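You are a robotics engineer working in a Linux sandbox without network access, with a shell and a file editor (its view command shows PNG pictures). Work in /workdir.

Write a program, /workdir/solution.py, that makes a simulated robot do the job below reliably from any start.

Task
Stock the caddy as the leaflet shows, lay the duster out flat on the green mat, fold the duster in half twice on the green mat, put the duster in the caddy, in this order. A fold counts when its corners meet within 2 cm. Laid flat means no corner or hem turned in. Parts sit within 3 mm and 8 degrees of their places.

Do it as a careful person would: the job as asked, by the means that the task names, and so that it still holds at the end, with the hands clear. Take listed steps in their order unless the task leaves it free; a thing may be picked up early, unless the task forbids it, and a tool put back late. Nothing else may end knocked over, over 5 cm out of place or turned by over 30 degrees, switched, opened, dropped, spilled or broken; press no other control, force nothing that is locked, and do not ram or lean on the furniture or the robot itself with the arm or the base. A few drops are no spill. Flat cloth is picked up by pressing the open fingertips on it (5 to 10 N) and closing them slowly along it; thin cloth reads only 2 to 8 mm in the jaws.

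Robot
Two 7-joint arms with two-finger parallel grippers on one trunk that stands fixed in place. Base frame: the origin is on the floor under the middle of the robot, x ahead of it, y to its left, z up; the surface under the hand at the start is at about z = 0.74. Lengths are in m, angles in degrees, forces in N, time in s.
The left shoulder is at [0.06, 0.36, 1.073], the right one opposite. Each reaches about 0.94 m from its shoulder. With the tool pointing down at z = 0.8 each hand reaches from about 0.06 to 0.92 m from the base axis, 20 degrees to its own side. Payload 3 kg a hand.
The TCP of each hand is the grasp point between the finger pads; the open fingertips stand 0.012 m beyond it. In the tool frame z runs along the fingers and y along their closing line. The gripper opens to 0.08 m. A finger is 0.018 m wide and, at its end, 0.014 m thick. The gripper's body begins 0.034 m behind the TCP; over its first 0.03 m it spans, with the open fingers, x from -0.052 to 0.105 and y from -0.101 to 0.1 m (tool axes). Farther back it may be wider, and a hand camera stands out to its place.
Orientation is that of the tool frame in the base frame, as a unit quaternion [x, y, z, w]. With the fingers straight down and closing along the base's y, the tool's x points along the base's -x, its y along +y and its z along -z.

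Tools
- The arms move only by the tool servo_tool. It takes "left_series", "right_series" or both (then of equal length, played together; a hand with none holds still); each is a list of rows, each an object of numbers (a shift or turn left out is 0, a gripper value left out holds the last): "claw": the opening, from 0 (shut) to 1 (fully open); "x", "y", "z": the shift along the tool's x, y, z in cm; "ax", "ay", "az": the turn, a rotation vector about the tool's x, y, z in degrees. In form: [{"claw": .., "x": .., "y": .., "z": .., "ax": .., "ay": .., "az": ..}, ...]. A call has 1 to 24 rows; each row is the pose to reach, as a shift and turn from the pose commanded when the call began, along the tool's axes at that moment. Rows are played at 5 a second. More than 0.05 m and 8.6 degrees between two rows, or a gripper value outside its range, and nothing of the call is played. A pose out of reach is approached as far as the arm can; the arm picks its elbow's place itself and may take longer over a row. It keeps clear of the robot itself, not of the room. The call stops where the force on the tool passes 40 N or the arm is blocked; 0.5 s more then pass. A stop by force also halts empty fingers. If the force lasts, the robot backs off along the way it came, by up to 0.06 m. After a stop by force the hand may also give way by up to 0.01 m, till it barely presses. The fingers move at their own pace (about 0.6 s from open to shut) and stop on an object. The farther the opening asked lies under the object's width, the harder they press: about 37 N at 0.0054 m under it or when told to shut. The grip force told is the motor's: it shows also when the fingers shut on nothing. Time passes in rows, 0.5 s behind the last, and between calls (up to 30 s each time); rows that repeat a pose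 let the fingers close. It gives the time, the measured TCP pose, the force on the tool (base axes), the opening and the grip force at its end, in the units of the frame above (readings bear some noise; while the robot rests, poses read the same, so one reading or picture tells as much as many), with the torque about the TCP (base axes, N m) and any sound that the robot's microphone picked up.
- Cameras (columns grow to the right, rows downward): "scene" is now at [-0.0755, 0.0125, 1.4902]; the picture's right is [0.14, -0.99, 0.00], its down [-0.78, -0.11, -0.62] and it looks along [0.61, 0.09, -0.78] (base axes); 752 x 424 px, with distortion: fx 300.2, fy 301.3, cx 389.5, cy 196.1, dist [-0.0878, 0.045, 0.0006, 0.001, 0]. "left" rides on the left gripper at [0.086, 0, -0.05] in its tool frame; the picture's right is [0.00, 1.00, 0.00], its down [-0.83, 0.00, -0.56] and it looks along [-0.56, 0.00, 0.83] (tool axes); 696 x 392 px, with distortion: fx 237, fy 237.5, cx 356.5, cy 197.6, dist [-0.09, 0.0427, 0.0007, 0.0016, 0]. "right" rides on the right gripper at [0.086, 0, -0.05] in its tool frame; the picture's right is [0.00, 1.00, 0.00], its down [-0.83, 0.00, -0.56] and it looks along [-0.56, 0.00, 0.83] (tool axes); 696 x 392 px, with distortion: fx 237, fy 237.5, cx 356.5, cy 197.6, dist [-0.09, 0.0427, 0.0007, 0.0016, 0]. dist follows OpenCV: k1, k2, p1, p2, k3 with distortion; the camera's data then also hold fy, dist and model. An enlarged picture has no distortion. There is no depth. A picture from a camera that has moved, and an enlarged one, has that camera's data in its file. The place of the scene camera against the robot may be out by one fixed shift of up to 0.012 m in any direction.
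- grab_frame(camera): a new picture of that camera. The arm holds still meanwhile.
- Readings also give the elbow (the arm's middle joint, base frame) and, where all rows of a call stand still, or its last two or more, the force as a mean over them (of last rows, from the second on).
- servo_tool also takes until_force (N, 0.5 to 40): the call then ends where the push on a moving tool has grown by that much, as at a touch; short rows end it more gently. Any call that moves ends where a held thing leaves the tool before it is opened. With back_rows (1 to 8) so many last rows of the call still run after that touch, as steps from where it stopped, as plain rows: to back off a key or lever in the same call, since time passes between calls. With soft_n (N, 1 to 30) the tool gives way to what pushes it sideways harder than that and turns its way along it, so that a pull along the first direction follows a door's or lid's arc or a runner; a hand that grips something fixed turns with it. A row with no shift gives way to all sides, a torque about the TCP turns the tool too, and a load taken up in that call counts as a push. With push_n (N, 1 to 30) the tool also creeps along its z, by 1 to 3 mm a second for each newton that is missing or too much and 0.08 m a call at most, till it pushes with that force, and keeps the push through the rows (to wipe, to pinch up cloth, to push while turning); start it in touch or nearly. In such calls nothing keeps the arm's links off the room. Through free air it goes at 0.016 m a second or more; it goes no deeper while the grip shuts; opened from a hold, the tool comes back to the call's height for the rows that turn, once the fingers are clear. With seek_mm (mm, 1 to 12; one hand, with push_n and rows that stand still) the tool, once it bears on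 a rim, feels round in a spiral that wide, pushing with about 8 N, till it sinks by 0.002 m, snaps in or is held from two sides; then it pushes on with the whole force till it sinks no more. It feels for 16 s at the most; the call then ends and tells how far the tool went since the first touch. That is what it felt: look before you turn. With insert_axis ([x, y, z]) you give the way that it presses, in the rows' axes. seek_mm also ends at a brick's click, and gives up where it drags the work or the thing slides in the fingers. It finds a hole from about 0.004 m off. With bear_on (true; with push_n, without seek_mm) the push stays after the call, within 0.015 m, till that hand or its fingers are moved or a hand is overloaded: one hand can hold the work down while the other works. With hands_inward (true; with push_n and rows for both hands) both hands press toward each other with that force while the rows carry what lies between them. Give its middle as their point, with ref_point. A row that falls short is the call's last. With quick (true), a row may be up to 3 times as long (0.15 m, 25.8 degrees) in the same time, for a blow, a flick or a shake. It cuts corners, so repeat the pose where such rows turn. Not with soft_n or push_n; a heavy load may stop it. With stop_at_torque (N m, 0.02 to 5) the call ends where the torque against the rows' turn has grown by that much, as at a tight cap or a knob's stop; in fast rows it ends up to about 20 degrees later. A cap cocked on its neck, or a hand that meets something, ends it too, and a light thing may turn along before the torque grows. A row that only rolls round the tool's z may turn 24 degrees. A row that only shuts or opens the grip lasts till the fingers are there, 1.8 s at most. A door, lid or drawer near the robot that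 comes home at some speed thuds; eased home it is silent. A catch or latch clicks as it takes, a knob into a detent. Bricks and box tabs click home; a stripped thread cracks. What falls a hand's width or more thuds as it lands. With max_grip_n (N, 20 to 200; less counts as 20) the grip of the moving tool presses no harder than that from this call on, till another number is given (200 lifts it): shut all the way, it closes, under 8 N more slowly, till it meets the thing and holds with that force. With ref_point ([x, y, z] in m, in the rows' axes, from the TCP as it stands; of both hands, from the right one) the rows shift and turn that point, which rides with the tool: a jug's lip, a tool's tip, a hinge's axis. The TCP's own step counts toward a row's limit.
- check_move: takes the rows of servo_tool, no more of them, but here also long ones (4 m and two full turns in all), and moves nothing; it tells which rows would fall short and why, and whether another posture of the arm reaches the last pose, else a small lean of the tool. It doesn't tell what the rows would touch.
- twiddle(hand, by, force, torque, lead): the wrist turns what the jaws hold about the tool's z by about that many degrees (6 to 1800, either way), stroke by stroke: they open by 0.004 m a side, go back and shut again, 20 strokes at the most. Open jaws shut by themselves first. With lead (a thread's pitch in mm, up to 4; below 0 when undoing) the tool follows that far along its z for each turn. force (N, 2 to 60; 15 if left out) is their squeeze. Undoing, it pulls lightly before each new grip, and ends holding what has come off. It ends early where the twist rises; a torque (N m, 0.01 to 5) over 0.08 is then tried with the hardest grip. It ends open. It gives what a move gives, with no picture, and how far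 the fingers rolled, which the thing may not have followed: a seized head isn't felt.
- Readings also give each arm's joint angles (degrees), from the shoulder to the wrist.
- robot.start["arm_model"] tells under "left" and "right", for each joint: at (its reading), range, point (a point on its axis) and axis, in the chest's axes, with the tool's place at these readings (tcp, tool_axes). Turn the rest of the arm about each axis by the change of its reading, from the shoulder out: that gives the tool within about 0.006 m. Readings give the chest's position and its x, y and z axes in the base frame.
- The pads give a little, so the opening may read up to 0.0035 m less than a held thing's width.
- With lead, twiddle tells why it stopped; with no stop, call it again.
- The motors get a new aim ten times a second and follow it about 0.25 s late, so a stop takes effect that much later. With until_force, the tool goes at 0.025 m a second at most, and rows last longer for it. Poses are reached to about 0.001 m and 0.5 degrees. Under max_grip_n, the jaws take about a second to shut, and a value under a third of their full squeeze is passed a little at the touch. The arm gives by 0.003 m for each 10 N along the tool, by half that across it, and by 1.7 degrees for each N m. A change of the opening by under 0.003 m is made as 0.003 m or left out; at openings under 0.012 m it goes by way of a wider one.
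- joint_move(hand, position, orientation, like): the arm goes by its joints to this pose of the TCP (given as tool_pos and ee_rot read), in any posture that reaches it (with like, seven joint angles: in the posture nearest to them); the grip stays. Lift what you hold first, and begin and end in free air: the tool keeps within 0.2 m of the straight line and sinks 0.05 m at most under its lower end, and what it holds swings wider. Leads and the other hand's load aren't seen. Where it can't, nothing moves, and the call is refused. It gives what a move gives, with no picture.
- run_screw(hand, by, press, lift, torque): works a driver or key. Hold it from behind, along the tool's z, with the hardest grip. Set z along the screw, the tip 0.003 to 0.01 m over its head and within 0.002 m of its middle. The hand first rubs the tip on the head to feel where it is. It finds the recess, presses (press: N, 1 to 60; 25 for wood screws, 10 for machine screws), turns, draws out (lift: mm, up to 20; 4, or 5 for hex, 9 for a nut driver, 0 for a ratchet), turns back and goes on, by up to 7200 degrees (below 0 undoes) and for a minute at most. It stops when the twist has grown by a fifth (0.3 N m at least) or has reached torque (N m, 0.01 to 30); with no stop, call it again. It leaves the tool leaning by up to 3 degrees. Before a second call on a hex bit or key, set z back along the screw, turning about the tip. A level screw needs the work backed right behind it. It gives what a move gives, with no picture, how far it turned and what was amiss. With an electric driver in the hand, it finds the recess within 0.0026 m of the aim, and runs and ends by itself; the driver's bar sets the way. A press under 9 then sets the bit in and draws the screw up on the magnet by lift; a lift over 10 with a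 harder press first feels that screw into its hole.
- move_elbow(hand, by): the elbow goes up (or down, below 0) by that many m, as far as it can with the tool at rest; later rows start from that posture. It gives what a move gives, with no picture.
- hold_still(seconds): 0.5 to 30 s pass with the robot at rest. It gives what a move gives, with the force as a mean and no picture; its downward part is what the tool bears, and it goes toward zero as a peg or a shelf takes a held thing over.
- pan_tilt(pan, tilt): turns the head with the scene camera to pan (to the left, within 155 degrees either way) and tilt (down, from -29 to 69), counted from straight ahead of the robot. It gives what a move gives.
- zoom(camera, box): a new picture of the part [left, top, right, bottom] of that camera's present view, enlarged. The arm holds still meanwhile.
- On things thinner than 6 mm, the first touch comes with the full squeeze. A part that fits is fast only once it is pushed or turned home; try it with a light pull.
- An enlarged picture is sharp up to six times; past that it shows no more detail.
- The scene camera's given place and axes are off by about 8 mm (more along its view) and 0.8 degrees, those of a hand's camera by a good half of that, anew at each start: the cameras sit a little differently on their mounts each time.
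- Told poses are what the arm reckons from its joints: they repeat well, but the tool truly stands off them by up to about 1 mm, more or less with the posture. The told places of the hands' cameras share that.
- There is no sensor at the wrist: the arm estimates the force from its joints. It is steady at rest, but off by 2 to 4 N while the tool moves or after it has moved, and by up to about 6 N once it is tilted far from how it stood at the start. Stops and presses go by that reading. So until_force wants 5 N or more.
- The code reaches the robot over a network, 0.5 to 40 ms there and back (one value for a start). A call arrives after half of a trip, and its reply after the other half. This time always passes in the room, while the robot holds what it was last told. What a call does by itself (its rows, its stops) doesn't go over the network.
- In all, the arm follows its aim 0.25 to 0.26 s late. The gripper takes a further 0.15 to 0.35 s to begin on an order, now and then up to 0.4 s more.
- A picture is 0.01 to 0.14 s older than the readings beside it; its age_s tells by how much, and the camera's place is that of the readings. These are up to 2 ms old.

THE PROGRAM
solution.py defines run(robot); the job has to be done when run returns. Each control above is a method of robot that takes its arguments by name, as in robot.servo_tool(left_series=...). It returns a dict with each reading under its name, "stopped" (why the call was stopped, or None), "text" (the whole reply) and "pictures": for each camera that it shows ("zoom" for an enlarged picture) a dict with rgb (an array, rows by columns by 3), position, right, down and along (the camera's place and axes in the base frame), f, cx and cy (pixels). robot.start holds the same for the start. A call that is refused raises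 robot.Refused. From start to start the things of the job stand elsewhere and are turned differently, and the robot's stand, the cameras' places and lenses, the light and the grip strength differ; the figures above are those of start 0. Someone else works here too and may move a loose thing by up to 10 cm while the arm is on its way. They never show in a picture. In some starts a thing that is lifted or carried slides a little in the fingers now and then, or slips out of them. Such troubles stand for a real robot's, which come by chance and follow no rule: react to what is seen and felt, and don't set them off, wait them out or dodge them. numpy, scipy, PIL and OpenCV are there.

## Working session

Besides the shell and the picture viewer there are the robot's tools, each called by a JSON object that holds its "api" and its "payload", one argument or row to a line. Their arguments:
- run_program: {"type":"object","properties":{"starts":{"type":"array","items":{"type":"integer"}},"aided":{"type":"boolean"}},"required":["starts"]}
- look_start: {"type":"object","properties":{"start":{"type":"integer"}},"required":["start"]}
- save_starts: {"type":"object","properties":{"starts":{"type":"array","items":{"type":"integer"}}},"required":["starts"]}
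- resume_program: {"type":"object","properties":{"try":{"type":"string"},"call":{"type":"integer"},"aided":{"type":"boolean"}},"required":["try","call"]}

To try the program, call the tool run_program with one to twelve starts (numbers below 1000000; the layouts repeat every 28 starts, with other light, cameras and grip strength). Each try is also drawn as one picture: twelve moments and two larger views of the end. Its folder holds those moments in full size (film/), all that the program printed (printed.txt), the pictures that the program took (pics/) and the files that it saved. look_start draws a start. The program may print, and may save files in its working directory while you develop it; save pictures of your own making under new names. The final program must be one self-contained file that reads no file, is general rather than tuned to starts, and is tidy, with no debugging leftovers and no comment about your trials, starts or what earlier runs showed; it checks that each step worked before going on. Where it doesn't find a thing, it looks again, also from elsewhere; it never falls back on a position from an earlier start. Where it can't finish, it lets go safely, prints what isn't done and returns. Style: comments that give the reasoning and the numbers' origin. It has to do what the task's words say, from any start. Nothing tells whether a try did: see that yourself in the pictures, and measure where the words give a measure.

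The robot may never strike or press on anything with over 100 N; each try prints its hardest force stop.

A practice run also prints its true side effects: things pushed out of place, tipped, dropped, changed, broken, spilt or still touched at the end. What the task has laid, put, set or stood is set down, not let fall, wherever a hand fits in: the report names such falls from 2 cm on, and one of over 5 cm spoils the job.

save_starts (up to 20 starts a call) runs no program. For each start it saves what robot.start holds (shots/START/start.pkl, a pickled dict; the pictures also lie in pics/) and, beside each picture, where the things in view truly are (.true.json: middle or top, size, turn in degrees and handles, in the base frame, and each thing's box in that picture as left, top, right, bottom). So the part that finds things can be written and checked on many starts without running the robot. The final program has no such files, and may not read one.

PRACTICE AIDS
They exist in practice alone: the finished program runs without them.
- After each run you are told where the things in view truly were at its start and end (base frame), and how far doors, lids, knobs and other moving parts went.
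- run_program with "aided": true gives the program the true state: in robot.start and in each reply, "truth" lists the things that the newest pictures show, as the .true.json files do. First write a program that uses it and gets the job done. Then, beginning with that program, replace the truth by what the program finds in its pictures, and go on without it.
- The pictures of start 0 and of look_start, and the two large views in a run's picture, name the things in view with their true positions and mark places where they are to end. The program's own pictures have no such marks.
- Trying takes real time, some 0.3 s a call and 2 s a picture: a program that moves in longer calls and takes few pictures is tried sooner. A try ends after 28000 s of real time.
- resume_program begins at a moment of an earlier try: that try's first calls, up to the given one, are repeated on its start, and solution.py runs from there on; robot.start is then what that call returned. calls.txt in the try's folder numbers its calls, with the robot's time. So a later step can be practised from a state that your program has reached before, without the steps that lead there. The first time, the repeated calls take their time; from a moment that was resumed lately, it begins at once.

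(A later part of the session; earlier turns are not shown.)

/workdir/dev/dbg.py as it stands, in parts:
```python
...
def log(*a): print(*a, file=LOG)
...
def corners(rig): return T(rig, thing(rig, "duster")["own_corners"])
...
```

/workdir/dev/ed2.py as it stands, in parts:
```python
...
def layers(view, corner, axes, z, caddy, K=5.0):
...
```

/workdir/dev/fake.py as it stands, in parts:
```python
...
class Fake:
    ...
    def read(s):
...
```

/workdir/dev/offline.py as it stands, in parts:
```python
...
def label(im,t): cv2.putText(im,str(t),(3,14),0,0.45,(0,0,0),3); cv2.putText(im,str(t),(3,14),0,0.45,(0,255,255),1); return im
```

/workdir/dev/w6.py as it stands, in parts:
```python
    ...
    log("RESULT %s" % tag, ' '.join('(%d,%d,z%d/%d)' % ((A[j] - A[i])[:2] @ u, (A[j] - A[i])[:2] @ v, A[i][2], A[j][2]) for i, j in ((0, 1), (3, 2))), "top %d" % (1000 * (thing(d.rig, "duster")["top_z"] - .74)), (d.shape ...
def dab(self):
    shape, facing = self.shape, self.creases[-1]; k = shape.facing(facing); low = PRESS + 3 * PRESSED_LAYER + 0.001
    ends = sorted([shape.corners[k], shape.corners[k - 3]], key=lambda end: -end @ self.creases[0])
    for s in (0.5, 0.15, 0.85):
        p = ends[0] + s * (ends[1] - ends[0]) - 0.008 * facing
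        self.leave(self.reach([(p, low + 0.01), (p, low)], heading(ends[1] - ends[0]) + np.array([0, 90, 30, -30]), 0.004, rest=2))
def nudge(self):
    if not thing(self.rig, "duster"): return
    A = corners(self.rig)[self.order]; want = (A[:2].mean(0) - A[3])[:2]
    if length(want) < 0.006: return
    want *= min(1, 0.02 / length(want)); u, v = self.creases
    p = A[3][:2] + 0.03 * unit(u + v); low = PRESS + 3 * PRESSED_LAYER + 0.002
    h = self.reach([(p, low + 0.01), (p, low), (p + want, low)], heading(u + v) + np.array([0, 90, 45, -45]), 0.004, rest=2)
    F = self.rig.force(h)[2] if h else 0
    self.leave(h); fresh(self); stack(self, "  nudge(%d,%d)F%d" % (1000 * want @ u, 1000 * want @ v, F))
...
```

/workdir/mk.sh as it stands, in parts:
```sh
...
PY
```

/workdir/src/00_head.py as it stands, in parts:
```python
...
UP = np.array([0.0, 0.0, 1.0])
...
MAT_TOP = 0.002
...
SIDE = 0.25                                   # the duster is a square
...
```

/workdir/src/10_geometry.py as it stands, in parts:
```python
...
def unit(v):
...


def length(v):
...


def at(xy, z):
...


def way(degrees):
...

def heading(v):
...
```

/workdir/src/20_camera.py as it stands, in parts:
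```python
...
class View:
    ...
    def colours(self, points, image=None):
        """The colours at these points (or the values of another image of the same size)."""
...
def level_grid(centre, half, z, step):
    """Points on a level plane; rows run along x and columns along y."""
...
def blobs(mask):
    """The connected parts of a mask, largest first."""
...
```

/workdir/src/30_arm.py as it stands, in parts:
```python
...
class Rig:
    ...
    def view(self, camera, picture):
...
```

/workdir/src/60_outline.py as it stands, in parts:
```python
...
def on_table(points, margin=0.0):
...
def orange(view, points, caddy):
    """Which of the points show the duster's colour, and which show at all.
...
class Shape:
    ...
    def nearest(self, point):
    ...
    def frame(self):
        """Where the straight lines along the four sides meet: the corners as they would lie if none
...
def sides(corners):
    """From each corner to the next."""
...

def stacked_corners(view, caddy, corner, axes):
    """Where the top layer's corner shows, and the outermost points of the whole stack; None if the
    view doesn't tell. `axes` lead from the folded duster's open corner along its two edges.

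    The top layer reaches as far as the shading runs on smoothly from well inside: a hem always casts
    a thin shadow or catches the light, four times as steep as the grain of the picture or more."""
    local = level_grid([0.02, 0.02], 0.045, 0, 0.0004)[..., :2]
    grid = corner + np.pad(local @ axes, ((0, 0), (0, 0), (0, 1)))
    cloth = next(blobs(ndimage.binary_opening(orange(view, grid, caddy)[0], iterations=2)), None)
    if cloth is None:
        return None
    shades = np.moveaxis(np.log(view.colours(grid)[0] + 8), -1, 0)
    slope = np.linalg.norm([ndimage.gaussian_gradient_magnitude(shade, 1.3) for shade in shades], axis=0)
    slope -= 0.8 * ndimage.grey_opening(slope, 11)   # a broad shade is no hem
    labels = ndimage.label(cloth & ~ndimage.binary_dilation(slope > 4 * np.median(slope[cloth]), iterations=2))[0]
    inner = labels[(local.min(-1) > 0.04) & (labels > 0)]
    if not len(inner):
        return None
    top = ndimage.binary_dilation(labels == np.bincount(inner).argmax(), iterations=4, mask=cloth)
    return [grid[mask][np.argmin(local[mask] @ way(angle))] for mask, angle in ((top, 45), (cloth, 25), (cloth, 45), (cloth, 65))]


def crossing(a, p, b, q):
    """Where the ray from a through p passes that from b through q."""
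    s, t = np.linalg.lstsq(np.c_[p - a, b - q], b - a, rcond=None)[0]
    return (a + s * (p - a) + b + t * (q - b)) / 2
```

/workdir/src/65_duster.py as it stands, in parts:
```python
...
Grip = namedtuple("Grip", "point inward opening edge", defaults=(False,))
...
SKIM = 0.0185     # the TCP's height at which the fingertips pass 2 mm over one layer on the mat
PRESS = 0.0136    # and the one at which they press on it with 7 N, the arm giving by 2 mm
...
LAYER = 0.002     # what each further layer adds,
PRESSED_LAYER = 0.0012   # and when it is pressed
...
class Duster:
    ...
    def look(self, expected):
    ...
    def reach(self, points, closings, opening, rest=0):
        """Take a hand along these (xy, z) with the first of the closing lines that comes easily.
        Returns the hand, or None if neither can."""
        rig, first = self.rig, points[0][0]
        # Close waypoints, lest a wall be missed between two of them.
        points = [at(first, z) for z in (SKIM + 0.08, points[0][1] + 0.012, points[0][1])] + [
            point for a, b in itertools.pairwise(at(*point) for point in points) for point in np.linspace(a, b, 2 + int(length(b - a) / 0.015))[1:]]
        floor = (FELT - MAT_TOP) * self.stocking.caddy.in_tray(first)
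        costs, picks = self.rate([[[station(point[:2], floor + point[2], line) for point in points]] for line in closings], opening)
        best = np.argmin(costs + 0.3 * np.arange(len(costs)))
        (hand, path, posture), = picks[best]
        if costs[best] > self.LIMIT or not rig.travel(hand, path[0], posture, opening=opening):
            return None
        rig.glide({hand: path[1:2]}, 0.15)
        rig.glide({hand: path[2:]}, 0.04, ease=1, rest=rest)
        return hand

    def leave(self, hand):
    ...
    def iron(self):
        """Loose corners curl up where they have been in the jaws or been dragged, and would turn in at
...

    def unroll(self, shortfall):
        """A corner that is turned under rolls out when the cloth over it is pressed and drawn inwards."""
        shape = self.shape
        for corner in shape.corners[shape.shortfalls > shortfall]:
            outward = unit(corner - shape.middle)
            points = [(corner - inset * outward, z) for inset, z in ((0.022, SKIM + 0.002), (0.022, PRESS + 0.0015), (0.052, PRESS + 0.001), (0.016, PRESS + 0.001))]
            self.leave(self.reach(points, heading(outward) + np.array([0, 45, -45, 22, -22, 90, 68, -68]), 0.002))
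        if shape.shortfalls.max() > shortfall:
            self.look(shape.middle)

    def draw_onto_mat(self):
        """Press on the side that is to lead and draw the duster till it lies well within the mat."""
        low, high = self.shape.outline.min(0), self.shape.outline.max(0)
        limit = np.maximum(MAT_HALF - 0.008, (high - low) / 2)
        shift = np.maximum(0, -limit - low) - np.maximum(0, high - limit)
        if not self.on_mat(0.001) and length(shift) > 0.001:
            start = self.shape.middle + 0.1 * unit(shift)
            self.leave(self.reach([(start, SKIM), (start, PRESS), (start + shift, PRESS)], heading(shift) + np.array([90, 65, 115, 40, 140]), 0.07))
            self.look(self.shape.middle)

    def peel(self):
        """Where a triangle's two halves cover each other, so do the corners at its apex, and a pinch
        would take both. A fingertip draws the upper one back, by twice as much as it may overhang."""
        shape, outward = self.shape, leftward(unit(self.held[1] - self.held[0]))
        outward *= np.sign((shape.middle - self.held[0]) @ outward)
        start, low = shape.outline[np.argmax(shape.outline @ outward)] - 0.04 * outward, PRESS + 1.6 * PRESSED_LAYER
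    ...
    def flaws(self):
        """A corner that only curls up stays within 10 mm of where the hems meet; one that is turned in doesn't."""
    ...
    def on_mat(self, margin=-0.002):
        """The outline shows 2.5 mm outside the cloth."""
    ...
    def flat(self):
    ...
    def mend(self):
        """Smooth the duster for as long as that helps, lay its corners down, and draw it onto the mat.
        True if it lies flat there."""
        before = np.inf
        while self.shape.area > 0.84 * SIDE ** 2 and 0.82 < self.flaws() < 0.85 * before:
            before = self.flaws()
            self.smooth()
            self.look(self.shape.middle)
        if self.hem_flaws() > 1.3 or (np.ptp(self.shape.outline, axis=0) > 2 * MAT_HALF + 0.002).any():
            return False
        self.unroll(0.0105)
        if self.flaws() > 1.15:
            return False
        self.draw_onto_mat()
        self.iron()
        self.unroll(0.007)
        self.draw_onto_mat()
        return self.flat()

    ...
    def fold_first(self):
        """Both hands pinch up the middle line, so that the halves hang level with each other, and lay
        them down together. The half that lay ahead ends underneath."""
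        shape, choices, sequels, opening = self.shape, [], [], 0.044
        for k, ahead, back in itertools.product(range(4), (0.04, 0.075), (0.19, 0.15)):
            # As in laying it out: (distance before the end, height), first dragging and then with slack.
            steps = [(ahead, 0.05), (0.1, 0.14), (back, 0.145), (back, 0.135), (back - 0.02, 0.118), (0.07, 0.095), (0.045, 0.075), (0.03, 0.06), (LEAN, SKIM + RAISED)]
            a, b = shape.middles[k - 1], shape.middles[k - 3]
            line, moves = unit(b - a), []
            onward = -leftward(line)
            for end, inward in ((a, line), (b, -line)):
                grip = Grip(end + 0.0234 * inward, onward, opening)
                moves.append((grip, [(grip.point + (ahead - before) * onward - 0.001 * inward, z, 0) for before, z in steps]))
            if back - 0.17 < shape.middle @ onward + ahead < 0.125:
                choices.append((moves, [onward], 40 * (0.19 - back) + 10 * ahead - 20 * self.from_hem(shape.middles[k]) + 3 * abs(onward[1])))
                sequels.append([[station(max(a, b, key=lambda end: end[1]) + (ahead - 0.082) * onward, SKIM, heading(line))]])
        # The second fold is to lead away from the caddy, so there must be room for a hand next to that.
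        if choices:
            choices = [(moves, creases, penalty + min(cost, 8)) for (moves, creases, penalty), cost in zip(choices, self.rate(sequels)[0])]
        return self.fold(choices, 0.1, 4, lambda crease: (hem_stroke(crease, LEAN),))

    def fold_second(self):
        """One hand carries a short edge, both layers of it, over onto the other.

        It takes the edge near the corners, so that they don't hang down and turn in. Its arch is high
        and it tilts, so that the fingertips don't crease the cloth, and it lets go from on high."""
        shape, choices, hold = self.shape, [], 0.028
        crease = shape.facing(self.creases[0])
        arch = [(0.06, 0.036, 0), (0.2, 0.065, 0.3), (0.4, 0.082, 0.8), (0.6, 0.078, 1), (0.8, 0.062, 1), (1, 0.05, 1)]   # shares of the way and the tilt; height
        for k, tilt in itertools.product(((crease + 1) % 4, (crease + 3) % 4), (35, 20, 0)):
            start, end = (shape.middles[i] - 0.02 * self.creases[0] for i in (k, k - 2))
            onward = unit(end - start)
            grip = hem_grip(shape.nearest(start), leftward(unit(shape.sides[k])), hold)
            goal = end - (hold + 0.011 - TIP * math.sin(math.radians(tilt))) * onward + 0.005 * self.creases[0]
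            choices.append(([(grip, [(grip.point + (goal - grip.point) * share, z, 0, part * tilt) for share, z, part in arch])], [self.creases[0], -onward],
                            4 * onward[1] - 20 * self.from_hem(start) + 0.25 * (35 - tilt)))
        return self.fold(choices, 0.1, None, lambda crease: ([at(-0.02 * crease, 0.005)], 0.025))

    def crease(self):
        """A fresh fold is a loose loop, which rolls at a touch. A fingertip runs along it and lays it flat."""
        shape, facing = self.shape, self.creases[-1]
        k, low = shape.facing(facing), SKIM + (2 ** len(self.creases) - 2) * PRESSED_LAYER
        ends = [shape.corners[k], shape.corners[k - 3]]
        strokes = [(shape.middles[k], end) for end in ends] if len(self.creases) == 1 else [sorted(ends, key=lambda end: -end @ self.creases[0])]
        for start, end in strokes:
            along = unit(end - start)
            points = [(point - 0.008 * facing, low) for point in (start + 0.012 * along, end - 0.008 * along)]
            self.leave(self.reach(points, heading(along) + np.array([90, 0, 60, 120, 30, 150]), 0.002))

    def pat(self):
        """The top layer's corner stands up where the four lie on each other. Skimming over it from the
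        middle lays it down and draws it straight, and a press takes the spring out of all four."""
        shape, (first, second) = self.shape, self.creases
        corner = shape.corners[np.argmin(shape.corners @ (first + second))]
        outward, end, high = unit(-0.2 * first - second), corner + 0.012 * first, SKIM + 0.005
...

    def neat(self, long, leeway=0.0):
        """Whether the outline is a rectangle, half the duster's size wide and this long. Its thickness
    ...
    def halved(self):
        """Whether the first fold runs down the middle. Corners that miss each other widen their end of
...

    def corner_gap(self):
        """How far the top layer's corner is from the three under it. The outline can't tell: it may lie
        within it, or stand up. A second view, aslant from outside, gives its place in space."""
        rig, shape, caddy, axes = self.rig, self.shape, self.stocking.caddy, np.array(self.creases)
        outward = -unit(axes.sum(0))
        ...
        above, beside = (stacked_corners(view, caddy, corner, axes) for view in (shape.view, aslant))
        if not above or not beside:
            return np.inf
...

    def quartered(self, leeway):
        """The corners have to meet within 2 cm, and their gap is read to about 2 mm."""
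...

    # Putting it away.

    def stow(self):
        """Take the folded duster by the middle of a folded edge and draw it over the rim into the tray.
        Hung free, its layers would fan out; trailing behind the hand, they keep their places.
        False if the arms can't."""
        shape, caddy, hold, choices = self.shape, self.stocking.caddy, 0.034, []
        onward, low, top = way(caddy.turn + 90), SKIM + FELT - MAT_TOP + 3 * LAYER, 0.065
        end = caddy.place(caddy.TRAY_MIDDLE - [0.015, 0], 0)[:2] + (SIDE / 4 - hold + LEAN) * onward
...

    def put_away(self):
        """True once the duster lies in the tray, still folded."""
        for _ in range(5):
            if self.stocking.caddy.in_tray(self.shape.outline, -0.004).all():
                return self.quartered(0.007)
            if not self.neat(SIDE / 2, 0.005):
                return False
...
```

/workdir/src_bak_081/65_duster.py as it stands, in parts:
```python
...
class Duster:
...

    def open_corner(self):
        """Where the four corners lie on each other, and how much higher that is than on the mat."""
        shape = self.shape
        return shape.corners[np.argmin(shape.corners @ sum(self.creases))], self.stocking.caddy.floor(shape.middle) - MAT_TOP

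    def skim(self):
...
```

```bash
cd /workdir; python3 - <<'E'
import re
p='src/60_outline.py'; s=open(p).read()
old=s[s.index('def stacked_corners('):s.index('def crossing(')]
new='''def hems(view, grid, cloth):
    """Where a hem lies on the cloth. It always casts a thin shadow or catches the light, four times
    as steep as the grain of the picture or more."""
    shades = np.moveaxis(np.log(view.colours(grid)[0] + 8), -1, 0)
    slope = np.linalg.norm([ndimage.gaussian_gradient_magnitude(shade, 1.3) for shade in shades], axis=0)
    slope -= 0.8 * ndimage.grey_opening(slope, 11)   # a broad shade is no hem
    return slope > 4 * np.median(slope[cloth])


def corner_grid(corner, axes, middle, step):
    """Points round a corner, counted along the two edges that lead from it, and in the table's frame."""
    local = level_grid([middle, middle], 0.045, 0, step)[..., :2]
    return local, corner + np.pad(local @ axes, ((0, 0), (0, 0), (0, 1)))


def flap_on_top(shape, caddy, k):
    """Whether a corner that is turned in lies on top. Its two hems then show as bands, each 2 mm wide
    and 1.4 times as long as the corner falls short; half of that is enough."""
    step, shortfall = 0.0005, shape.shortfalls[k]
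    local, grid = corner_grid(at(shape.corners[k], MAT_TOP + 0.002), [unit(shape.sides[k]), -unit(shape.sides[k - 1])], 0.04, step)
    cloth = ndimage.binary_erosion(orange(shape.view, grid, caddy)[0], iterations=10, border_value=1)
    near = cloth & (local.max(-1) < 2 * shortfall + 0.012)
    return near.any() and hems(shape.view, grid, cloth)[near].sum() * step ** 2 > 0.003 * shortfall


def stacked_corners(view, caddy, corner, axes):
    """Where the top layer's corner shows, and the outermost points of the whole stack; None if the
    view doesn't tell. `axes` lead from the folded duster's open corner along its two edges.
    The top layer reaches as far as the shading runs on smoothly from well inside."""
    local, grid = corner_grid(corner, axes, 0.02, 0.0004)
    cloth = next(blobs(ndimage.binary_opening(orange(view, grid, caddy)[0], iterations=2)), None)
    if cloth is None:
        return None
    labels = ndimage.label(cloth & ~ndimage.binary_dilation(hems(view, grid, cloth), iterations=2))[0]
    inner = labels[(local.min(-1) > 0.04) & (labels > 0)]
    if not len(inner):
        return None
    top = ndimage.binary_dilation(labels == np.bincount(inner).argmax(), iterations=4, mask=cloth)
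    return [grid[mask][np.argmin(local[mask] @ way(angle))] for mask, angle in ((top, 45), (cloth, 25), (cloth, 45), (cloth, 65))]


'''
s=s.replace(old,new); open(p,'w').write(s)

p='src/65_duster.py'; s=open(p).read()
def rep(a,b):
    global s
    assert s.count(a)==1,(s.count(a),a); s=s.replace(a,b)
def between(a,b,new):
    global s
    i=s.index(a); j=s.index(b,i); s=s[:i]+new+s[j:]
rep('''        points = [at(first, z) for z in (SKIM + 0.08, points[0][1] + 0.012, points[0][1])] + [
            point for a, b in itertools.pairwise(at(*point) for point in points) for point in np.linspace(a, b, 2 + int(length(b - a) / 0.015))[1:]]
''','''        knots = [at(*point) for point in points]
        points = [at(first, SKIM + 0.08), knots[0] + 0.012 * UP, knots[0]]
        for a, b in zip(knots, knots[1:]):
            points.extend(np.linspace(a, b, 2 + int(length(b - a) / 0.015))[1:])
''')
between('    def unroll(self, shortfall):','    def draw_onto_mat','''    def unroll(self, shortfall):
        """A corner that is turned under rolls out when the cloth over it is pressed and drawn inwards.
        The way back takes out the wave that this has raised."""
        shape = self.shape
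        for k in np.flatnonzero(shape.shortfalls > shortfall):
            corner, fold = shape.corners[k], max(shape.shortfalls[k], 0.014)
            outward = unit(corner - shape.middle)
            steps = (fold + 0.008, SKIM + LAYER), (fold + 0.008, PRESS + 0.0015), (2 * fold + 0.024, PRESS + 0.001), (fold + 0.002, PRESS + 0.001)
            self.leave(self.reach([(corner - inset * outward, z) for inset, z in steps], heading(outward) + np.array([0, 45, -45, 22, -22, 90, 68, -68]), 0.002))
        if shape.shortfalls.max() > shortfall:
            self.look(shape.middle)

    def open_flaps(self):
        """A large corner that is turned in on top lies too flat to be skimmed off. It is pressed just
        behind its tip, which mirrors the missing corner, and drawn outwards."""
        shape, low = self.shape, PRESS + 1.6 * PRESSED_LAYER
        flaps = [k for k in np.flatnonzero(shape.shortfalls > 0.022) if flap_on_top(shape, self.stocking.caddy, k)]
        for k in flaps:
            inward = unit(shape.nearest(shape.corners[k]) - shape.corners[k])
            start, end = (shape.corners[k] + inset * inward for inset in (2 * shape.shortfalls[k] - 0.012, 0.012))
            self.leave(self.reach([(start, SKIM + LAYER), (start, low), (end, low)], heading(inward) + np.array([90, 60, 120, 30, 150, 0]), 0.002))
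        if flaps:
            self.look(shape.middle)

''')
rep('''        True if it lies flat there."""
        before = np.inf
        while self.shape.area > 0.84 * SIDE ** 2 and 0.82 < self.flaws() < 0.85 * before:
''','''        True if it lies flat there.

        Laid down from a hem, it can at worst have that hem folded back, which a stroke undoes. Laid
        down from tips it may have pleats, and strokes would only drag it towards the table's edge."""
        before, least = np.inf, 0.84 if self.rounds else 0.95
        if self.shape.area > 0.95 * SIDE ** 2:
            self.open_flaps()
        while self.shape.area > least * SIDE ** 2 and 0.82 < self.flaws() < 0.85 * before and on_table(self.shape.outline, 0.003).all():
''')
between('    def crease(self):','    def pat(self):','')
between('    def corner_gap(self):','        rig, shape, caddy, axes','''    def open_corner(self):
        """Where the top layer's corner is, and then the outermost points of the layers under it; None if
        that can't be seen. The outline can't tell: the top corner may lie within it, or stand up.
        A second view, aslant from outside, gives its place in space."""
''')
between('        if not above or not beside:','    # Putting it away.','''        return above and beside and np.array([crossing(shape.view.position, above[0], aslant.position, beside[0]), *beside[1:]])

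    def nudge(self, corner, shift):
        """A light press, 3 cm within its corner, draws the top layer along alone."""
        inward, low = unit(sum(self.creases)), PRESS + 3 * PRESSED_LAYER + 0.002
        start = corner + 0.03 * inward
        points = [(start, low + 0.01), (start, low), (start + min(length(shift), 0.02) * unit(shift), low)]
        self.leave(self.reach(points, heading(inward) + np.array([0, 90, 45, -45]), 0.004, rest=2))

    def settle(self, leeway, largest):
        """Pat the folded duster down, and draw its top corner out if that falls short. True if the
        corners meet, and if it covers no more than the `largest` share of its full size.

        They have to meet within 2 cm, and their gap is read to 1.5 mm. But layers that overshoot hide
        those under them, and only the area tells: it grows by a twentieth for 13 mm."""
        for nudges_left in (2, 1, 0):
            self.pat()
            points = self.open_corner() if self.neat(SIDE / 2, leeway) else None
            if points is None:
                break
            if np.linalg.norm(points - points[0], axis=1).max() < 0.0185 and self.shape.area < largest * SIDE ** 2:
                return True
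            shift = (points[1:].mean(0) - points[0])[:2]
            if not nudges_left or min(shift @ crease for crease in self.creases) > -0.006:
                break
            self.nudge(points[0, :2], shift)
        return False

    def fold_twice(self):
        """True once the duster lies on the mat in four even layers. With their thickness, these show
        as 0.263 of its full size."""
        for _ in range(10):
            if len(self.creases) == 2:
                return self.settle(0.003, 0.2745) and self.on_mat()
            if self.creases and not self.misses and self.neat(SIDE, 0.012):
                self.iron()
            if not ((self.halved() and self.fold_second()) if self.creases else (self.flat() and self.fold_first())):
                break
        return False

''')
rep('''    def put_away(self):
        """True once the duster lies in the tray, still folded."""
''','''    def dab(self):
        """The jaws leave a ridge in the edge that they have held, which draws the top layer in.
        Three presses lay it flat."""
        shape, low = self.shape, PRESS + 3 * PRESSED_LAYER + 0.001
        facing = max(self.creases, key=lambda crease: crease[1])
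        k = shape.facing(facing)
        for share in (0.5, 0.15, 0.85):
            spot = shape.corners[k] + share * shape.sides[k] - 0.008 * facing
            self.leave(self.reach([(spot, low + 0.01), (spot, low)], heading(shape.sides[k]) + np.array([0, 90, 30, -30]), 0.004, rest=2))

    def put_away(self):
        """True once the duster lies in the tray, still folded. There it is nearer to the camera and
        its edge is flattened, so it shows 3.5 % larger than on the mat."""
''')
rep('''                return self.quartered(0.007)
''','''                self.dab()
                return self.settle(0.007, 0.284)
''')
rep('''        them down together. The half that lay ahead ends underneath."""
''','''        them down together. The half that lay ahead ends underneath. The pinches stand as far in as on
        a hem, less the 1.6 mm that keep the pads clear of the edges beside them."""
''') if False else None
open(p,'w').write(s)
E
grep -n "0.0234\|0.082\|0.005 \* self.creases" src/65_duster.py | cut -c1-200; grep -n "0.0234\|0\.024" src_bak_08[145]/65_duster.py | cut -c1-220
```

```text
585:                grip = Grip(end + 0.0234 * inward, onward, opening)
589:                sequels.append([[station(max(a, b, key=lambda end: end[1]) + (ahead - 0.082) * onward, SKIM, heading(line))]])
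602:        arch = [(0.06, 0.036, 0), (0.2, 0.065, 0.3), (0.4, 0.082, 0.8), (0.6, 0.078, 1), (0.8, 0.062, 1), (1, 0.05, 1)]   # shares of the way and the tilt; height
607:            goal = end - (hold + 0.011 - TIP * math.sin(math.radians(tilt))) * onward + 0.005 * self.creases[0]
src_bak_081/65_duster.py:32:                 [[(0, [(x, side * (SIDE / 2 - 0.024)) for x in (0.015, HOLD - SIDE / 2, 1.5 * HOLD - SIDE)]) for side in (-1, 1)]])
src_bak_081/65_duster.py:291:        for k, inset in itertools.product(np.argsort(doubts), (0.035, 0.024)):
src_bak_081/65_duster.py:512:                grip = Grip(end + 0.0234 * inward, onward, opening)
src_bak_084/65_duster.py:32:                 [[(0, [(x, side * (SIDE / 2 - 0.024)) for x in (0.015, HOLD - SIDE / 2, 1.5 * HOLD - SIDE)]) for side in (-1, 1)]])
src_bak_084/65_duster.py:294:        for k, inset in itertools.product(np.argsort(doubts), (0.035, 0.024)):
src_bak_084/65_duster.py:526:                grip = Grip(end + 0.0234 * inward, onward, opening)
src_bak_085/65_duster.py:32:                 [[(0, [(x, side * (SIDE / 2 - 0.024)) for x in (0.015, HOLD - SIDE / 2, 1.5 * HOLD - SIDE)]) for side in (-1, 1)]])
src_bak_085/65_duster.py:294:        for k, inset in itertools.product(np.argsort(doubts), (0.035, 0.024)):
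src_bak_085/65_duster.py:528:                grip = Grip(end + 0.0234 * inward, onward, opening)
```

```bash
cd /workdir; cat src/10_geometry.py src/30_arm.py
```

```text
# ---------------------------------------------------------------------------------- geometry

def unit(v):
    return np.asarray(v, float) / np.linalg.norm(v)


def length(v):
    return float(np.linalg.norm(v))


def at(xy, z):
    return np.array([xy[0], xy[1], z], float)


def way(degrees):
    return np.array([math.cos(math.radians(degrees)), math.sin(math.radians(degrees))])


def heading(v):
    return math.degrees(math.atan2(v[1], v[0]))


def leftward(v):
    return np.array([-v[1], v[0]])


def wrap(degrees, period=360):
    return (degrees + period / 2) % period - period / 2


def spin(degrees, axis=UP):
    return cv2.Rodrigues(math.radians(degrees) * unit(axis))[0]


def times(stack, matrix):
    """`stack @ matrix`, as one product instead of many small ones."""
    return (stack.reshape(-1, 3) @ matrix).reshape(stack.shape[:-1] + matrix.shape[1:])


def angle_between(a, b):
    return math.degrees(Rotation.from_matrix(a.T @ b).magnitude())


def downward(side, lean=0.0):
    """Tool axes with the fingers down and the camera towards the heading `side`.

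    `lean` tips the fingers towards the camera's side. It turns about the closing line, so both
    fingers stay level and can still grip an upright thing or press on the mat together."""
    return spin(side) @ spin(-lean, [0, 1, 0]) @ np.diag([1.0, -1.0, -1.0])


class Solid:
    """A box, or a cylinder along its third axis, that the arms keep clear of."""

    def __init__(self, centre, half, axes=np.eye(3), rod=False):
        self.centre, self.half, self.axes, self.rod = np.array(centre), np.array(half), axes, rod

    def distance(self, points):
        x, y, z = np.abs(self.axes.T @ np.reshape(points, (-1, 3)).T - (self.centre @ self.axes)[:, None])
        out = np.array([np.hypot(x, y) - self.half[1], z - self.half[2]] if self.rod else [x - self.half[0], y - self.half[1], z - self.half[2]])
        return (np.sqrt((np.maximum(out, 0) ** 2).sum(0)) + np.minimum(out.max(0), 0)).reshape(np.shape(points)[:-1])


def block(x, y, top):
    """The box that stands on the table between these x and these y."""
    return Solid([np.mean(x), np.mean(y), top / 2], [np.ptp(x) / 2, np.ptp(y) / 2, top / 2])


# -------------------------------------------------------------------------------------- arms

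def hand_points(opening):
    """Points on the outside of the gripper in the tool frame, close enough to meet a thin tube.

    The body is 0.064 thick; only its plug and the camera stand out to the told limits."""
    body = itertools.product(np.linspace(-0.032, 0.032, 6), np.linspace(-0.101, 0.101, 17), [-0.034])
    shoulders = itertools.product([-0.032, 0.032], np.linspace(-0.101, 0.101, 5), [-0.1])
    plug = itertools.product([-0.052], [-0.03, 0.0, 0.03], [-0.045, -0.1])
    camera = itertools.product([0.05, 0.065, 0.08, 0.093, 0.105], [-0.024, -0.008, 0.008, 0.024], [-0.034])
    profile = [(0, TIP), (0.007, TIP), (0.014, TIP), (0.014, -0.004), (0.021, -0.015), (0.028, -0.025)]
    fingers = [(x, s * (opening / 2 + y), z) for x in (-0.009, 0, 0.009) for s in (-1, 1) for y, z in profile]
    return np.array([*body, *shoulders, *plug, *camera, (0.112, 0, -0.07), *fingers])


class Arm:
    """Kinematics of one arm from robot.start["arm_model"], for many postures at once."""

    # Balls that fill the hand and the wrist: x, y, z in the tool frame, and the radius.
    HAND_BALLS = np.array([[0, 0, -0.012, 0.026], [0.086, 0, -0.055, 0.028], [-0.035, 0, -0.075, 0.02]]
                          + [[0, y, -0.066, 0.036] for y in (-0.07, -0.035, 0, 0.035, 0.07)]
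                          + [[0, 0, -0.13, 0.05], [0, 0, -0.185, 0.055], [0, 0, -0.24, 0.055]])
    RADII = np.r_[HAND_BALLS[:, 3], 0.075, 0.07, 0.065, 0.065, 0.08, 0.07, 0.07, 0.08]
    # The robot gives the wrist and the forearm's end this much more room, and may stall an arm for it.
    BERTHS = np.r_[[0] * len(HAND_BALLS), 0.042, 0.025, [0] * 6]

    def __init__(self, model, origin, axes):
        self.zero = np.radians(model["at"])
        self.low, self.high = np.radians(model["range"]).T
        self.points = np.array(model["point"]) @ axes.T + origin
        self.axes = np.array([unit(axes @ a) for a in model["axis"]])
        self.crosses = [np.cross(np.eye(3), axis) for axis in self.axes]
        self.tcp = axes @ model["tcp"] + origin
        self.tool = Rotation.from_matrix(axes @ np.transpose(model["tool_axes"])).as_matrix()
        self.shoulder = self.points[0]

    def forward(self, q):
        """TCP, tool axes, and the point and axis of each joint."""
        turn, place = np.tile(np.eye(3), (len(q), 1, 1)), self.points[0]
        points, axes = np.zeros((2, len(q), 7, 3))
        sines, versines = np.sin(q - self.zero)[..., None, None], 1 - np.cos(q - self.zero)[..., None, None]
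        for i, link in enumerate(np.diff([*self.points, self.tcp], axis=0)):
            points[:, i], axes[:, i] = place, times(turn, self.axes[i])
            crossed = times(turn, self.crosses[i])
            turn = turn + sines[:, i] * crossed + versines[:, i] * times(crossed, self.crosses[i])
            place = place + times(turn, link)
        return place, times(turn, self.tool), points, axes

    def guess(self, p, R):
        """The elbow-up posture, swung towards p and rolled towards R."""
        q = np.tile(np.radians([0.0, 15, 0, 125, 0, 40, 0]), (len(p), 1))
        tcp, tool, _, axes = (a[0] for a in self.forward(q[:1]))
        out = p - self.shoulder
        swing = wrap(np.degrees(np.arctan2(out[:, 1], out[:, 0])) - heading(tcp - self.shoulder))
        roll = np.degrees(np.arctan2(R[:, 1, 1], R[:, 0, 1])) - heading(tool[:, 1]) - swing
        middle = np.degrees(self.low[6] + self.high[6]) / 2
        q[:, 0] = np.radians(swing * np.sign(axes[0, 2]))
        q[:, 6] = np.radians(middle + wrap(roll * np.sign(axes[6, 2]) - middle))
        return q

    def solve(self, p, R, q, steps=12):
        """Postures near q that bring the tool to p and R, and by how much they miss.

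        Damped least squares; the spare freedom keeps the elbow upright, as the robot does."""
        q, misses, moving = np.clip(q, self.low, self.high), np.zeros(len(q)), np.arange(len(q))
        for _ in range(steps):
            now = q[moving]
            tcp, tool, points, axes = self.forward(now)
            miss = np.c_[p[moving] - tcp, 0.3 * Rotation.from_matrix(R[moving] @ tool.transpose(0, 2, 1)).as_rotvec()]
            J = np.concatenate([np.cross(axes, tcp[:, None] - points), 0.3 * axes], 2).transpose(0, 2, 1)
            wish = -0.3 * now * [0, 0, 1, 0, 0, 0, 0]
            step = np.linalg.solve(J @ J.transpose(0, 2, 1) + 3e-4 * np.eye(6), miss[..., None] - J @ wish[..., None])
            step = (J.transpose(0, 2, 1) @ step)[..., 0] + wish
            q[moving] = np.clip(now + step / np.maximum(1, np.abs(step).max(1) / 0.4)[:, None], self.low, self.high)
            misses[moving] = np.linalg.norm(miss, axis=1)
            moving = moving[np.abs(q[moving] - now).max(1) > 0.001]
            if not len(moving):
                break
        return q, misses

    def strain(self, q):
        """0 in the free range; 1 for each joint at its limit or for an elbow all but straight."""
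        low = np.where(np.arange(7) == 3, np.radians(30), self.low)
        room = np.degrees(np.minimum(q - low, self.high - q)) / [15, 15, 15, 9, 15, 15, 20]
        return (np.maximum(0, 1 - room) ** 2).sum(-1)

    def balls(self, q):
        """Centres of the balls that fill the arm, from the fingers up to the shoulder."""
        tcp, tool, points, _ = self.forward(q)
        shoulder, upper, elbow, wrist = points[:, 0], points[:, 2], points[:, 3], points[:, 5]
        links = [wrist + (elbow - wrist) * f for f in (0, 0.25, 0.5, 0.75, 1)]
        links += [shoulder + (upper - shoulder) * f for f in (0.8, 0.4, 0)]
        return np.concatenate([tcp[:, None] + self.HAND_BALLS[:, :3] @ tool.transpose(0, 2, 1), np.stack(links, 1)], 1)


def arms_apart(balls, others):
    """The gap between two arms for each pair of postures, and what the berths leave of it."""
    gaps = np.sqrt(sum((balls[:, :, None, i] - others[:, None, :, i]) ** 2 for i in range(3))) - Arm.RADII[:, None] - Arm.RADII
    return gaps.min((1, 2)), (gaps - np.maximum(Arm.BERTHS[:, None], Arm.BERTHS)).min((1, 2))


def other(hand):
    return HANDS[hand == "left"]


class Rig:
    """The robot as seen from the table: readings, pictures, planning and moves."""

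    def __init__(self, robot):
        self.robot, self.last = robot, robot.start
        self.mounts = {hand: np.zeros(6) for hand in HANDS}   # each camera's shift and turn off its told place
        self.greys = {camera: np.full(3, 140.0) for camera in HANDS + ("scene",)}
        self.loads = {hand: np.zeros((0, 3)) for hand in HANDS}   # points of what a hand holds, in its frame
        self.solids = {}
        self.set_frame(np.array([0, 0, TABLE_HEIGHT]), np.eye(3))

    def set_frame(self, origin, axes):
        self.origin, self.axes = origin, axes
        start = self.robot.start
        chest = axes.T @ (start["chest position"] - origin), axes.T @ np.transpose(start["chest axes"])
        self.arms = {hand: Arm(start["arm_model"][hand], *chest) for hand in HANDS}

    def shift_frame(self, shift, turn):
        self.set_frame(self.origin + self.axes @ shift, self.axes @ spin(turn))

    def call(self, name, **arguments):
        try:
            reply = getattr(self.robot, name)(**arguments)
        except self.robot.Refused as refusal:
            return {"stopped": "refused: %s" % refusal}
        if "left_tool_pos" in reply:
            self.last = reply
        return reply

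    # Readings and pictures.

    def pose(self, hand):
        return (self.axes.T @ (self.last[hand + "_tool_pos"] - self.origin),
                self.axes.T @ Rotation.from_quat(self.last[hand + "_ee_rot"]).as_matrix())

    def joints(self, hand):
        return np.radians(self.last[hand + "_joint angles"])[None]

    def opening(self, hand):
        return self.last[hand + "_width"]

    def force(self, hand):
        return self.axes.T @ self.last[hand + "_ft_force"]

    def view(self, camera, picture):
        position = self.axes.T @ (picture["position"] - self.origin)
        axes = self.axes.T @ np.stack([picture[k] for k in ("right", "down", "along")], 1)
        if camera in HANDS:
            mount = self.mounts[camera]
            position, axes = position + axes @ mount[:3], axes @ Rotation.from_rotvec(mount[3:]).as_matrix()
        return View(camera, picture, position, axes, self.greys[camera], self.opening(camera) if camera in HANDS else 0)

    def look(self, camera):
        return self.view(camera, self.call("grab_frame", camera=camera)["pictures"][camera])

    def zoom(self, view, points):
        """An enlargement of the part of `view` that holds these points."""
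        uv = view.pixels(np.reshape(points, (-1, 3)))[0]
        size = np.array(view.rgb.shape[1::-1])
        low = np.clip(uv.min(0), 0, size - 20)
        box = np.r_[low, np.clip(uv.max(0), low + 20, size)]
        return self.view(view.camera, self.call("zoom", camera=view.camera, box=box.tolist())["pictures"]["zoom"])

    # Planning.

    def clearance(self, hand, q, opening, ignore=()):
        """For each posture, the smallest gap between this arm and the things in the room."""
        arm = self.arms[hand]
        tcp, tool = arm.forward(q)[:2]
        points = tcp[:, None] + np.r_[hand_points(opening), self.loads[hand]] @ tool.transpose(0, 2, 1)
        balls = arm.balls(q)[:, 8:-3]
        gap = np.full(len(q), 0.1)
        for name, solid in self.solids.items():
            if name not in ignore:
                gap = np.minimum(gap, (solid.distance(balls) - arm.RADII[8:-3]).min(1))
                near = solid.distance(tcp) < 0.2
                if near.any():
                    gap[near] = np.minimum(gap[near], solid.distance(points[near]).min(1))
        return gap

    def weigh(self, hand, paths, opening=FULL_OPENING, ignore=(), start=None, enough=np.inf):
        """Cost and postures of each path (a list of poses); a cost over 10 rules a path out, and
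        one that is `enough` ends its reckoning.

        The cost rises to 5.5 as joints near their limits, and to 10 as a gap shrinks from 25 mm to nil."""
        arm = self.arms[hand]
        P, R = (np.array([[pose[i] for pose in path] for path in paths]) for i in (0, 1))
        q = arm.guess(P[:, 0], R[:, 0]) if start is None else np.repeat(start, len(P), 0)
        postures, cost = [], np.zeros(len(P))
        for k in range(P.shape[1]):
            live, q = cost < enough, q.copy()
            if live.any():
                q[live], miss = arm.solve(P[live, k], R[live, k], q[live], 12 if k else 25)
                tight = np.maximum(0, 1 - self.clearance(hand, q[live], opening, ignore) / 0.025)
                cost[live] = np.maximum(cost[live], 5.5 * np.tanh(1.3 * arm.strain(q[live])) + 3000 * np.maximum(0, miss - 0.001) + 10 * tight ** 2)
            postures.append(q)
        return cost, np.stack(postures, 1)

    def effort(self, hand, q):
        """A small cost for how far the joints have to go to these postures."""
        return 0.2 * np.abs(q - self.joints(hand)).max(-1)

    # Moves.

    def play(self, tracks, **options):
        """Send rows of (position, axes, opening or None) for one hand or both; None unless stopped."""
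        for first in range(0, max(map(len, tracks.values())), ROWS):
            series = {}
            for hand, track in tracks.items():
                p0, R0 = self.pose(hand)
                if length(track[first][0] - p0) > 0.049 or angle_between(track[first][1], R0) > 8.4:
                    return "the %s arm has fallen short" % hand
                series[hand + "_series"] = rows = []
                for p, R, opening in track[first:first + ROWS]:
                    step = np.r_[100 * R0.T @ (p - p0), Rotation.from_matrix(R0.T @ R).as_rotvec(degrees=True)]
                    rows.append(dict(zip(("x", "y", "z", "ax", "ay", "az"), step.tolist())))
                    if opening is not None:
                        rows[-1]["claw"] = float(np.clip(opening / FULL_OPENING, 0, 1))
            stopped = self.call("servo_tool", **series, **options)["stopped"]
            if stopped:
                return stopped
        return None

    def glide(self, paths, speed=0.2, opening=None, ease=2, rest=0, **options):
        """Go through the poses of each hand's path in step, gathering speed over `ease` rows."""
        paths = {hand: [self.pose(hand)] + list(path) for hand, path in paths.items()}
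        spans = np.max([[max(length(b[0] - a[0]) / min(speed / 5, ROW_SHIFT), angle_between(a[1], b[1]) / ROW_TURN, 1e-3)
                         for a, b in zip(path, path[1:])] for path in paths.values()], 0)
        marks = np.r_[0, np.cumsum(spans)]
        count = math.ceil(marks[-1]) + 2 * (ease - 1)
        pace = np.minimum(ease, np.minimum(np.arange(1, count + 1), np.arange(count, 0, -1)))
        times = np.minimum(np.cumsum(pace) / pace.sum(), 1) * marks[-1]
        times = np.r_[times, [marks[-1]] * rest]
        tracks = {}
        for hand, path in paths.items():
            positions = np.stack([np.interp(times, marks, [p[i] for p, _ in path]) for i in range(3)], 1)
            axes = Slerp(marks, Rotation.from_matrix([R for _, R in path]))(times).as_matrix()
            tracks[hand] = [(p, R, opening) for p, R in zip(positions, axes)]
        return self.play(tracks, **options)

    def route(self, hand, goal, posture, opening):
        """Poses that lead to the goal over everything in the way, and their smallest gap.

        The hand rises, crosses as the joints would (which keeps the wrist's roll in range and the
        hand off its own shoulder) and comes down. The lowest crossing with room to spare is taken;
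        if there is none, as along the wall, the hand is drawn in towards its shoulder on the way.
        With a load, which may slip, it keeps low rather than straight, and makes do with less room."""
        arm, (p, R), least, best = self.arms[hand], self.pose(hand), np.inf, None
        others = self.arms[other(hand)].balls(self.joints(other(hand)))
        ways, room = itertools.product((0, 0.08, 0.16), (0, 0.03, 0.06, 0.1, 0.14, 0.19, 0.24, 0.3, 0.36)), 0.025
        if len(self.loads[hand]):
            ways, room = ((pull, height) for height in np.arange(0.1, 0.27, 0.02) for pull in (0, 0.03, 0.07, 0.12)), 0.008
        for pull, height in ways:
            ends = np.array([at(p, max(p[2], height)), at(goal[0], max(goal[0][2], height))])
            q = arm.solve(ends, np.array([R, goal[1]]), np.r_[self.joints(hand), posture[None]])[0]
            share = np.linspace(0, 1, 13)[:, None]
            q = q[0] + (q[1] - q[0]) * share
            tcp, tool = arm.forward(q)[:2]
            tcp += pull * np.minimum(1, 4 * np.minimum(share, 1 - share)) * unit(arm.shoulder - ends.mean(0))
            tcp[:, 2] = ends[0, 2] + (ends[1, 2] - ends[0, 2]) * share[:, 0]
            q, miss = arm.solve(tcp, tool, q, 6)
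            gaps = np.minimum(self.clearance(hand, q, opening), arms_apart(arm.balls(q), others)[1])
            gaps -= 3 * miss
            want = length(np.maximum(0, room - gaps))
            if want < least - 0.002:
                least, best = want, (list(zip(tcp, tool)) + [goal], gaps.min())
            if not want:
                break
        return best

    def travel(self, hand, goal, posture=None, opening=None, speed=0.22, alone=True):
        """Bring the tool to the goal through free air. The other arm makes way: at once if this one
        is to work alone, and else if it has to."""
        if posture is None:
            posture = self.weigh(hand, [[goal]])[1][0, 0]
        for attempt in range(3):
            span = max(self.opening(hand), opening or 0)
            path, gap = self.route(hand, goal, posture, span)
            if (alone or gap < 0.015 or attempt) and not self.parked(other(hand)) and not len(self.loads[other(hand)]):
                self.park(other(hand))
                path = self.route(hand, goal, posture, span)[0]
            if "left the tool" in (self.glide({hand: path}, speed, opening) or ""):
                return False
            if self.reached(hand, goal):
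                return True
        return False

    def reached(self, hand, goal, within=0.005):
        p, R = self.pose(hand)
        return length(p - goal[0]) < within and angle_between(R, goal[1]) < 3

    def parking(self, hand):
        """A pose out to the arm's own side, higher than the leaflets, the tallest things about, and
        far enough out for the upper arm to lean forward: upright, the shoulder's joints may swap roles."""
        swing = heading(self.axes[0]) + (60 if hand == "left" else -60)
        return at(self.arms[hand].shoulder[:2] + 0.62 * way(swing), 0.32), downward(swing + 180)

    def parked(self, hand):
        return length(self.pose(hand)[0] - self.parking(hand)[0]) < 0.03

    def park(self, hand):
        goal = self.parking(hand)
        for attempt in range(3):
            if self.parked(hand):
                break
            if attempt:
                # The robot stalls an arm that is too near the other one, till the hands part.
                (p, R), (q, S) = self.pose(hand), self.pose(other(hand))
                away = at(0.04 * unit((p - q)[:2]), 0.02)
                self.glide({hand: [(p + away, R)], other(hand): [(q + away * [-1, -1, 1], S)]}, 0.1)
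            posture = self.weigh(hand, [[goal]])[1][0, 0]
            self.glide({hand: self.route(hand, goal, posture, self.opening(hand))[0]}, 0.22)
            self.straighten(hand, 0.6)

    def straighten(self, hand, within):
        """Set the elbow upright again, as the plans have it, if it has wandered and there is room."""
        q = self.joints(hand)
        upright = self.weigh(hand, [[self.pose(hand)]])[1][0]
        between = q + (upright - q) * np.linspace(0, 1, 9)[:, None]
        if np.abs(upright - q).max() > within and self.clearance(hand, between, self.opening(hand)).min() > 0.04:
            self.call("joint_move", hand=hand, position=self.last[hand + "_tool_pos"], orientation=self.last[hand + "_ee_rot"],
                      like=np.degrees(upright[0]).tolist())

    def set_opening(self, hands, opening, rows=4):
        """The fingers begin up to 0.75 s late, so the pose is repeated till they are there."""
        rows = [{"claw": float(opening / FULL_OPENING)}] * rows
        return self.call("servo_tool", **{hand + "_series": rows for hand in hands})["stopped"]


def vantage(target, distance, side, lean):
    """The tool's pose from which its camera has the target in the middle of its free field.

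    That field runs from the picture's top (-6 degrees off the tool's z) to the fingers (50)."""
    R = downward(side, lean)
    sight = R @ [-math.sin(math.radians(22)), 0, math.cos(math.radians(22))]
    return np.asarray(target) - distance * sight - R @ CAMERA, R


def look_from(rig, hands, target, distance, sides=range(0, 360, 15), leans=(22, 10, 0), opening=None):
    """Look at the target from the first of the leans that comes easily to one of these hands."""
    options = []
    for hand in hands:
        poses = [vantage(target, distance, side, lean) for lean in leans for side in sides]
        cost, q = rig.weigh(hand, [[pose] for pose in poses])
        cost += rig.effort(hand, q[:, 0]) + 0.8 * np.repeat(np.arange(len(leans)), len(sides))
        i = np.argmin(cost)
        options.append((cost[i], hand, poses[i], q[i, 0]))
    _, hand, pose, posture = min(options, key=lambda option: option[0])
    rig.park(other(hand))
    rig.travel(hand, pose, posture, opening=opening)
    rig.straighten(hand, 0.6)
    return rig.look(hand)
```

```bash
cd /workdir; python3 - <<'E'
p='src/65_duster.py'; s=open(p).read()
def rep(a,b):
    global s
    assert s.count(a)==1,(s.count(a),a); s=s.replace(a,b)
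rep('''        them down together. The half that lay ahead ends underneath."""
        shape, choices, sequels, opening = self.shape, [], [], 0.044
''','''        them down together. The half that lay ahead ends underneath. The pinches are far enough from
        the hems for the pads to bear fully on cloth, and near enough for the ends not to sag."""
        shape, choices, sequels, opening, inset = self.shape, [], [], 0.044, 0.0234
''')
rep('grip = Grip(end + 0.0234 * inward, onward, opening)','grip = Grip(end + inset * inward, onward, opening)')
rep('''                choices.append((moves, [onward], 40''','''                # Best are a long drag, a crease near the hem that was held last, and one that runs along y.
                choices.append((moves, [onward], 40''')
rep('(ahead - 0.082) * onward','(ahead - SIDE / 4 - 0.02) * onward')
rep('''        It takes the edge near the corners, so that they don't hang down and turn in. Its arch is high
        and it tilts, so that the fingertips don't crease the cloth, and it lets go from on high."""
''','''        It takes the edge 0.02 nearer to the corners, so that they don't hang down and turn in. Its arch is
        high and it tilts, so that the fingertips don't crease the cloth, and it lets go from on high.
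        The edge then falls forward by 11 mm, and by 5 mm towards the side on which it was held.
        The new crease is best made facing the caddy, since the duster is drawn there by it."""
''')
rep('''        Hung free, its layers would fan out; trailing behind the hand, they keep their places.
        False if the arms can't."""
''','''        Hung free, its layers would fan out; trailing behind the hand, they keep their places.
        The second crease is best, as it holds all four together, and so is a way without a sharp turn.
        False if the arms can't."""
''')
open(p,'w').write(s)
E
./mk.sh; cat dev/t20.py | cut -c1-240 | head -30
```

```text
UNDEFINED top side
UNDEFINED top x
UNDEFINED top y
built 2446 lines; run
exec(open('/workdir/dev/t21.py').read().split("if __name__")[0])
LEAF={0:(.278,-2),2:(.236,-5),8:(.222,-3),7:(.264,-1),14:(.266,0),15:(.28,-3),23:(.262,-1),4:(.276,-1),22:(.236,-3),19:(.23,4),1:(.238,3),3:(.248,0)}
def poly(P):
    P=np.array(P,float); return Shape(np.concatenate([np.linspace(P[i-1],P[i],int(length(P[i]-P[i-1])*1000),endpoint=False) for i in range(len(P))]),True,None)
def setup2(n):
    F,rig,s=setup(n); x,t=LEAF[n]; axes=spin(t)@spin(20,[0,1,0])
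    rig.solids['leaflet']=Solid([x,0.29,0]+axes@[0.03,0,0.142],[0.03,0.24,0.145],axes); return F,rig,s
S.closeup=lambda *a: None; S.gaps=lambda *a: None
for n in map(int,sys.argv[1:]):
    F,rig,s=setup2(n); d=Duster(rig,s)
    d.look=lambda e: None; d.unmoved=lambda *a: True; d.has_cloth=lambda h: True
    _c=d.plan_lay; LAST=[None]; rig.n=0; os.chdir('/tmp')
    if hasattr(S,'LAST'): S.LAST.update(im=np.zeros((300,300,3),np.uint8),K=np.random.rand(4,3))
    def ch(g,o,sp):
        t=time.time(); r=_c(g,o,sp); LAST[0]=r[1] or LAST[0]
        print('   plan',o.hang,'cost %.1f'%r[0],r[1] and (r[1][0],r[1][2].round(3).tolist(),round(float(r[1][3]),1)),[(h,(path[0][0][:2]*1000).round().tolist(),round(heading(path[0][1][:,0])),(path[-1][0][:2]*1000).round().tolist()) for h,p
    d.plan_lay=ch; print(n)
    _f=d.fold
    def pf(choices,*a):
        costs = d.rate([[stations(grip, steps) for grip, steps in moves] for moves, _, _ in choices])[0]
        print("   fold", [(int(i), choices[i][1][-1].round(1).tolist(), round(float(costs[i]), 1), round(float(choices[i][2]), 1)) for i in np.argsort(costs + [c[2] for c in choices])[:3]]); return _f(choices,*a)
    d.fold=pf
    def put(P): P=np.array(P)@np.array([way(LAST[0][0]),way(LAST[0][0]+90)])+LAST[0][1]; d.shape=poly(P)
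    def half():
        C=d.shape.corners; f=-d.creases[-1]; d.shape=poly(C+np.maximum(0,(d.shape.middle-C)@f)[:,None]*f-(SIDE/4*f if len(d.creases)==1 else 0))
    try:
        SQ=np.array(SQUARE.outline)[[0,1,3,2]]
        d.shape=poly([[.2,-.02],[.25,-.1],[.38,-.08],[.33,.04]]); d.spread()
        put([(0.023, 0), (-0.1,0.03),(-0.25, 0.07), (-0.325, 0), (-0.26, -0.06)]); d.spread()
        put([(0,-.175),(0,.175),(-.175,0)]); d.curl=.009; d.peel(); d.spread()
```

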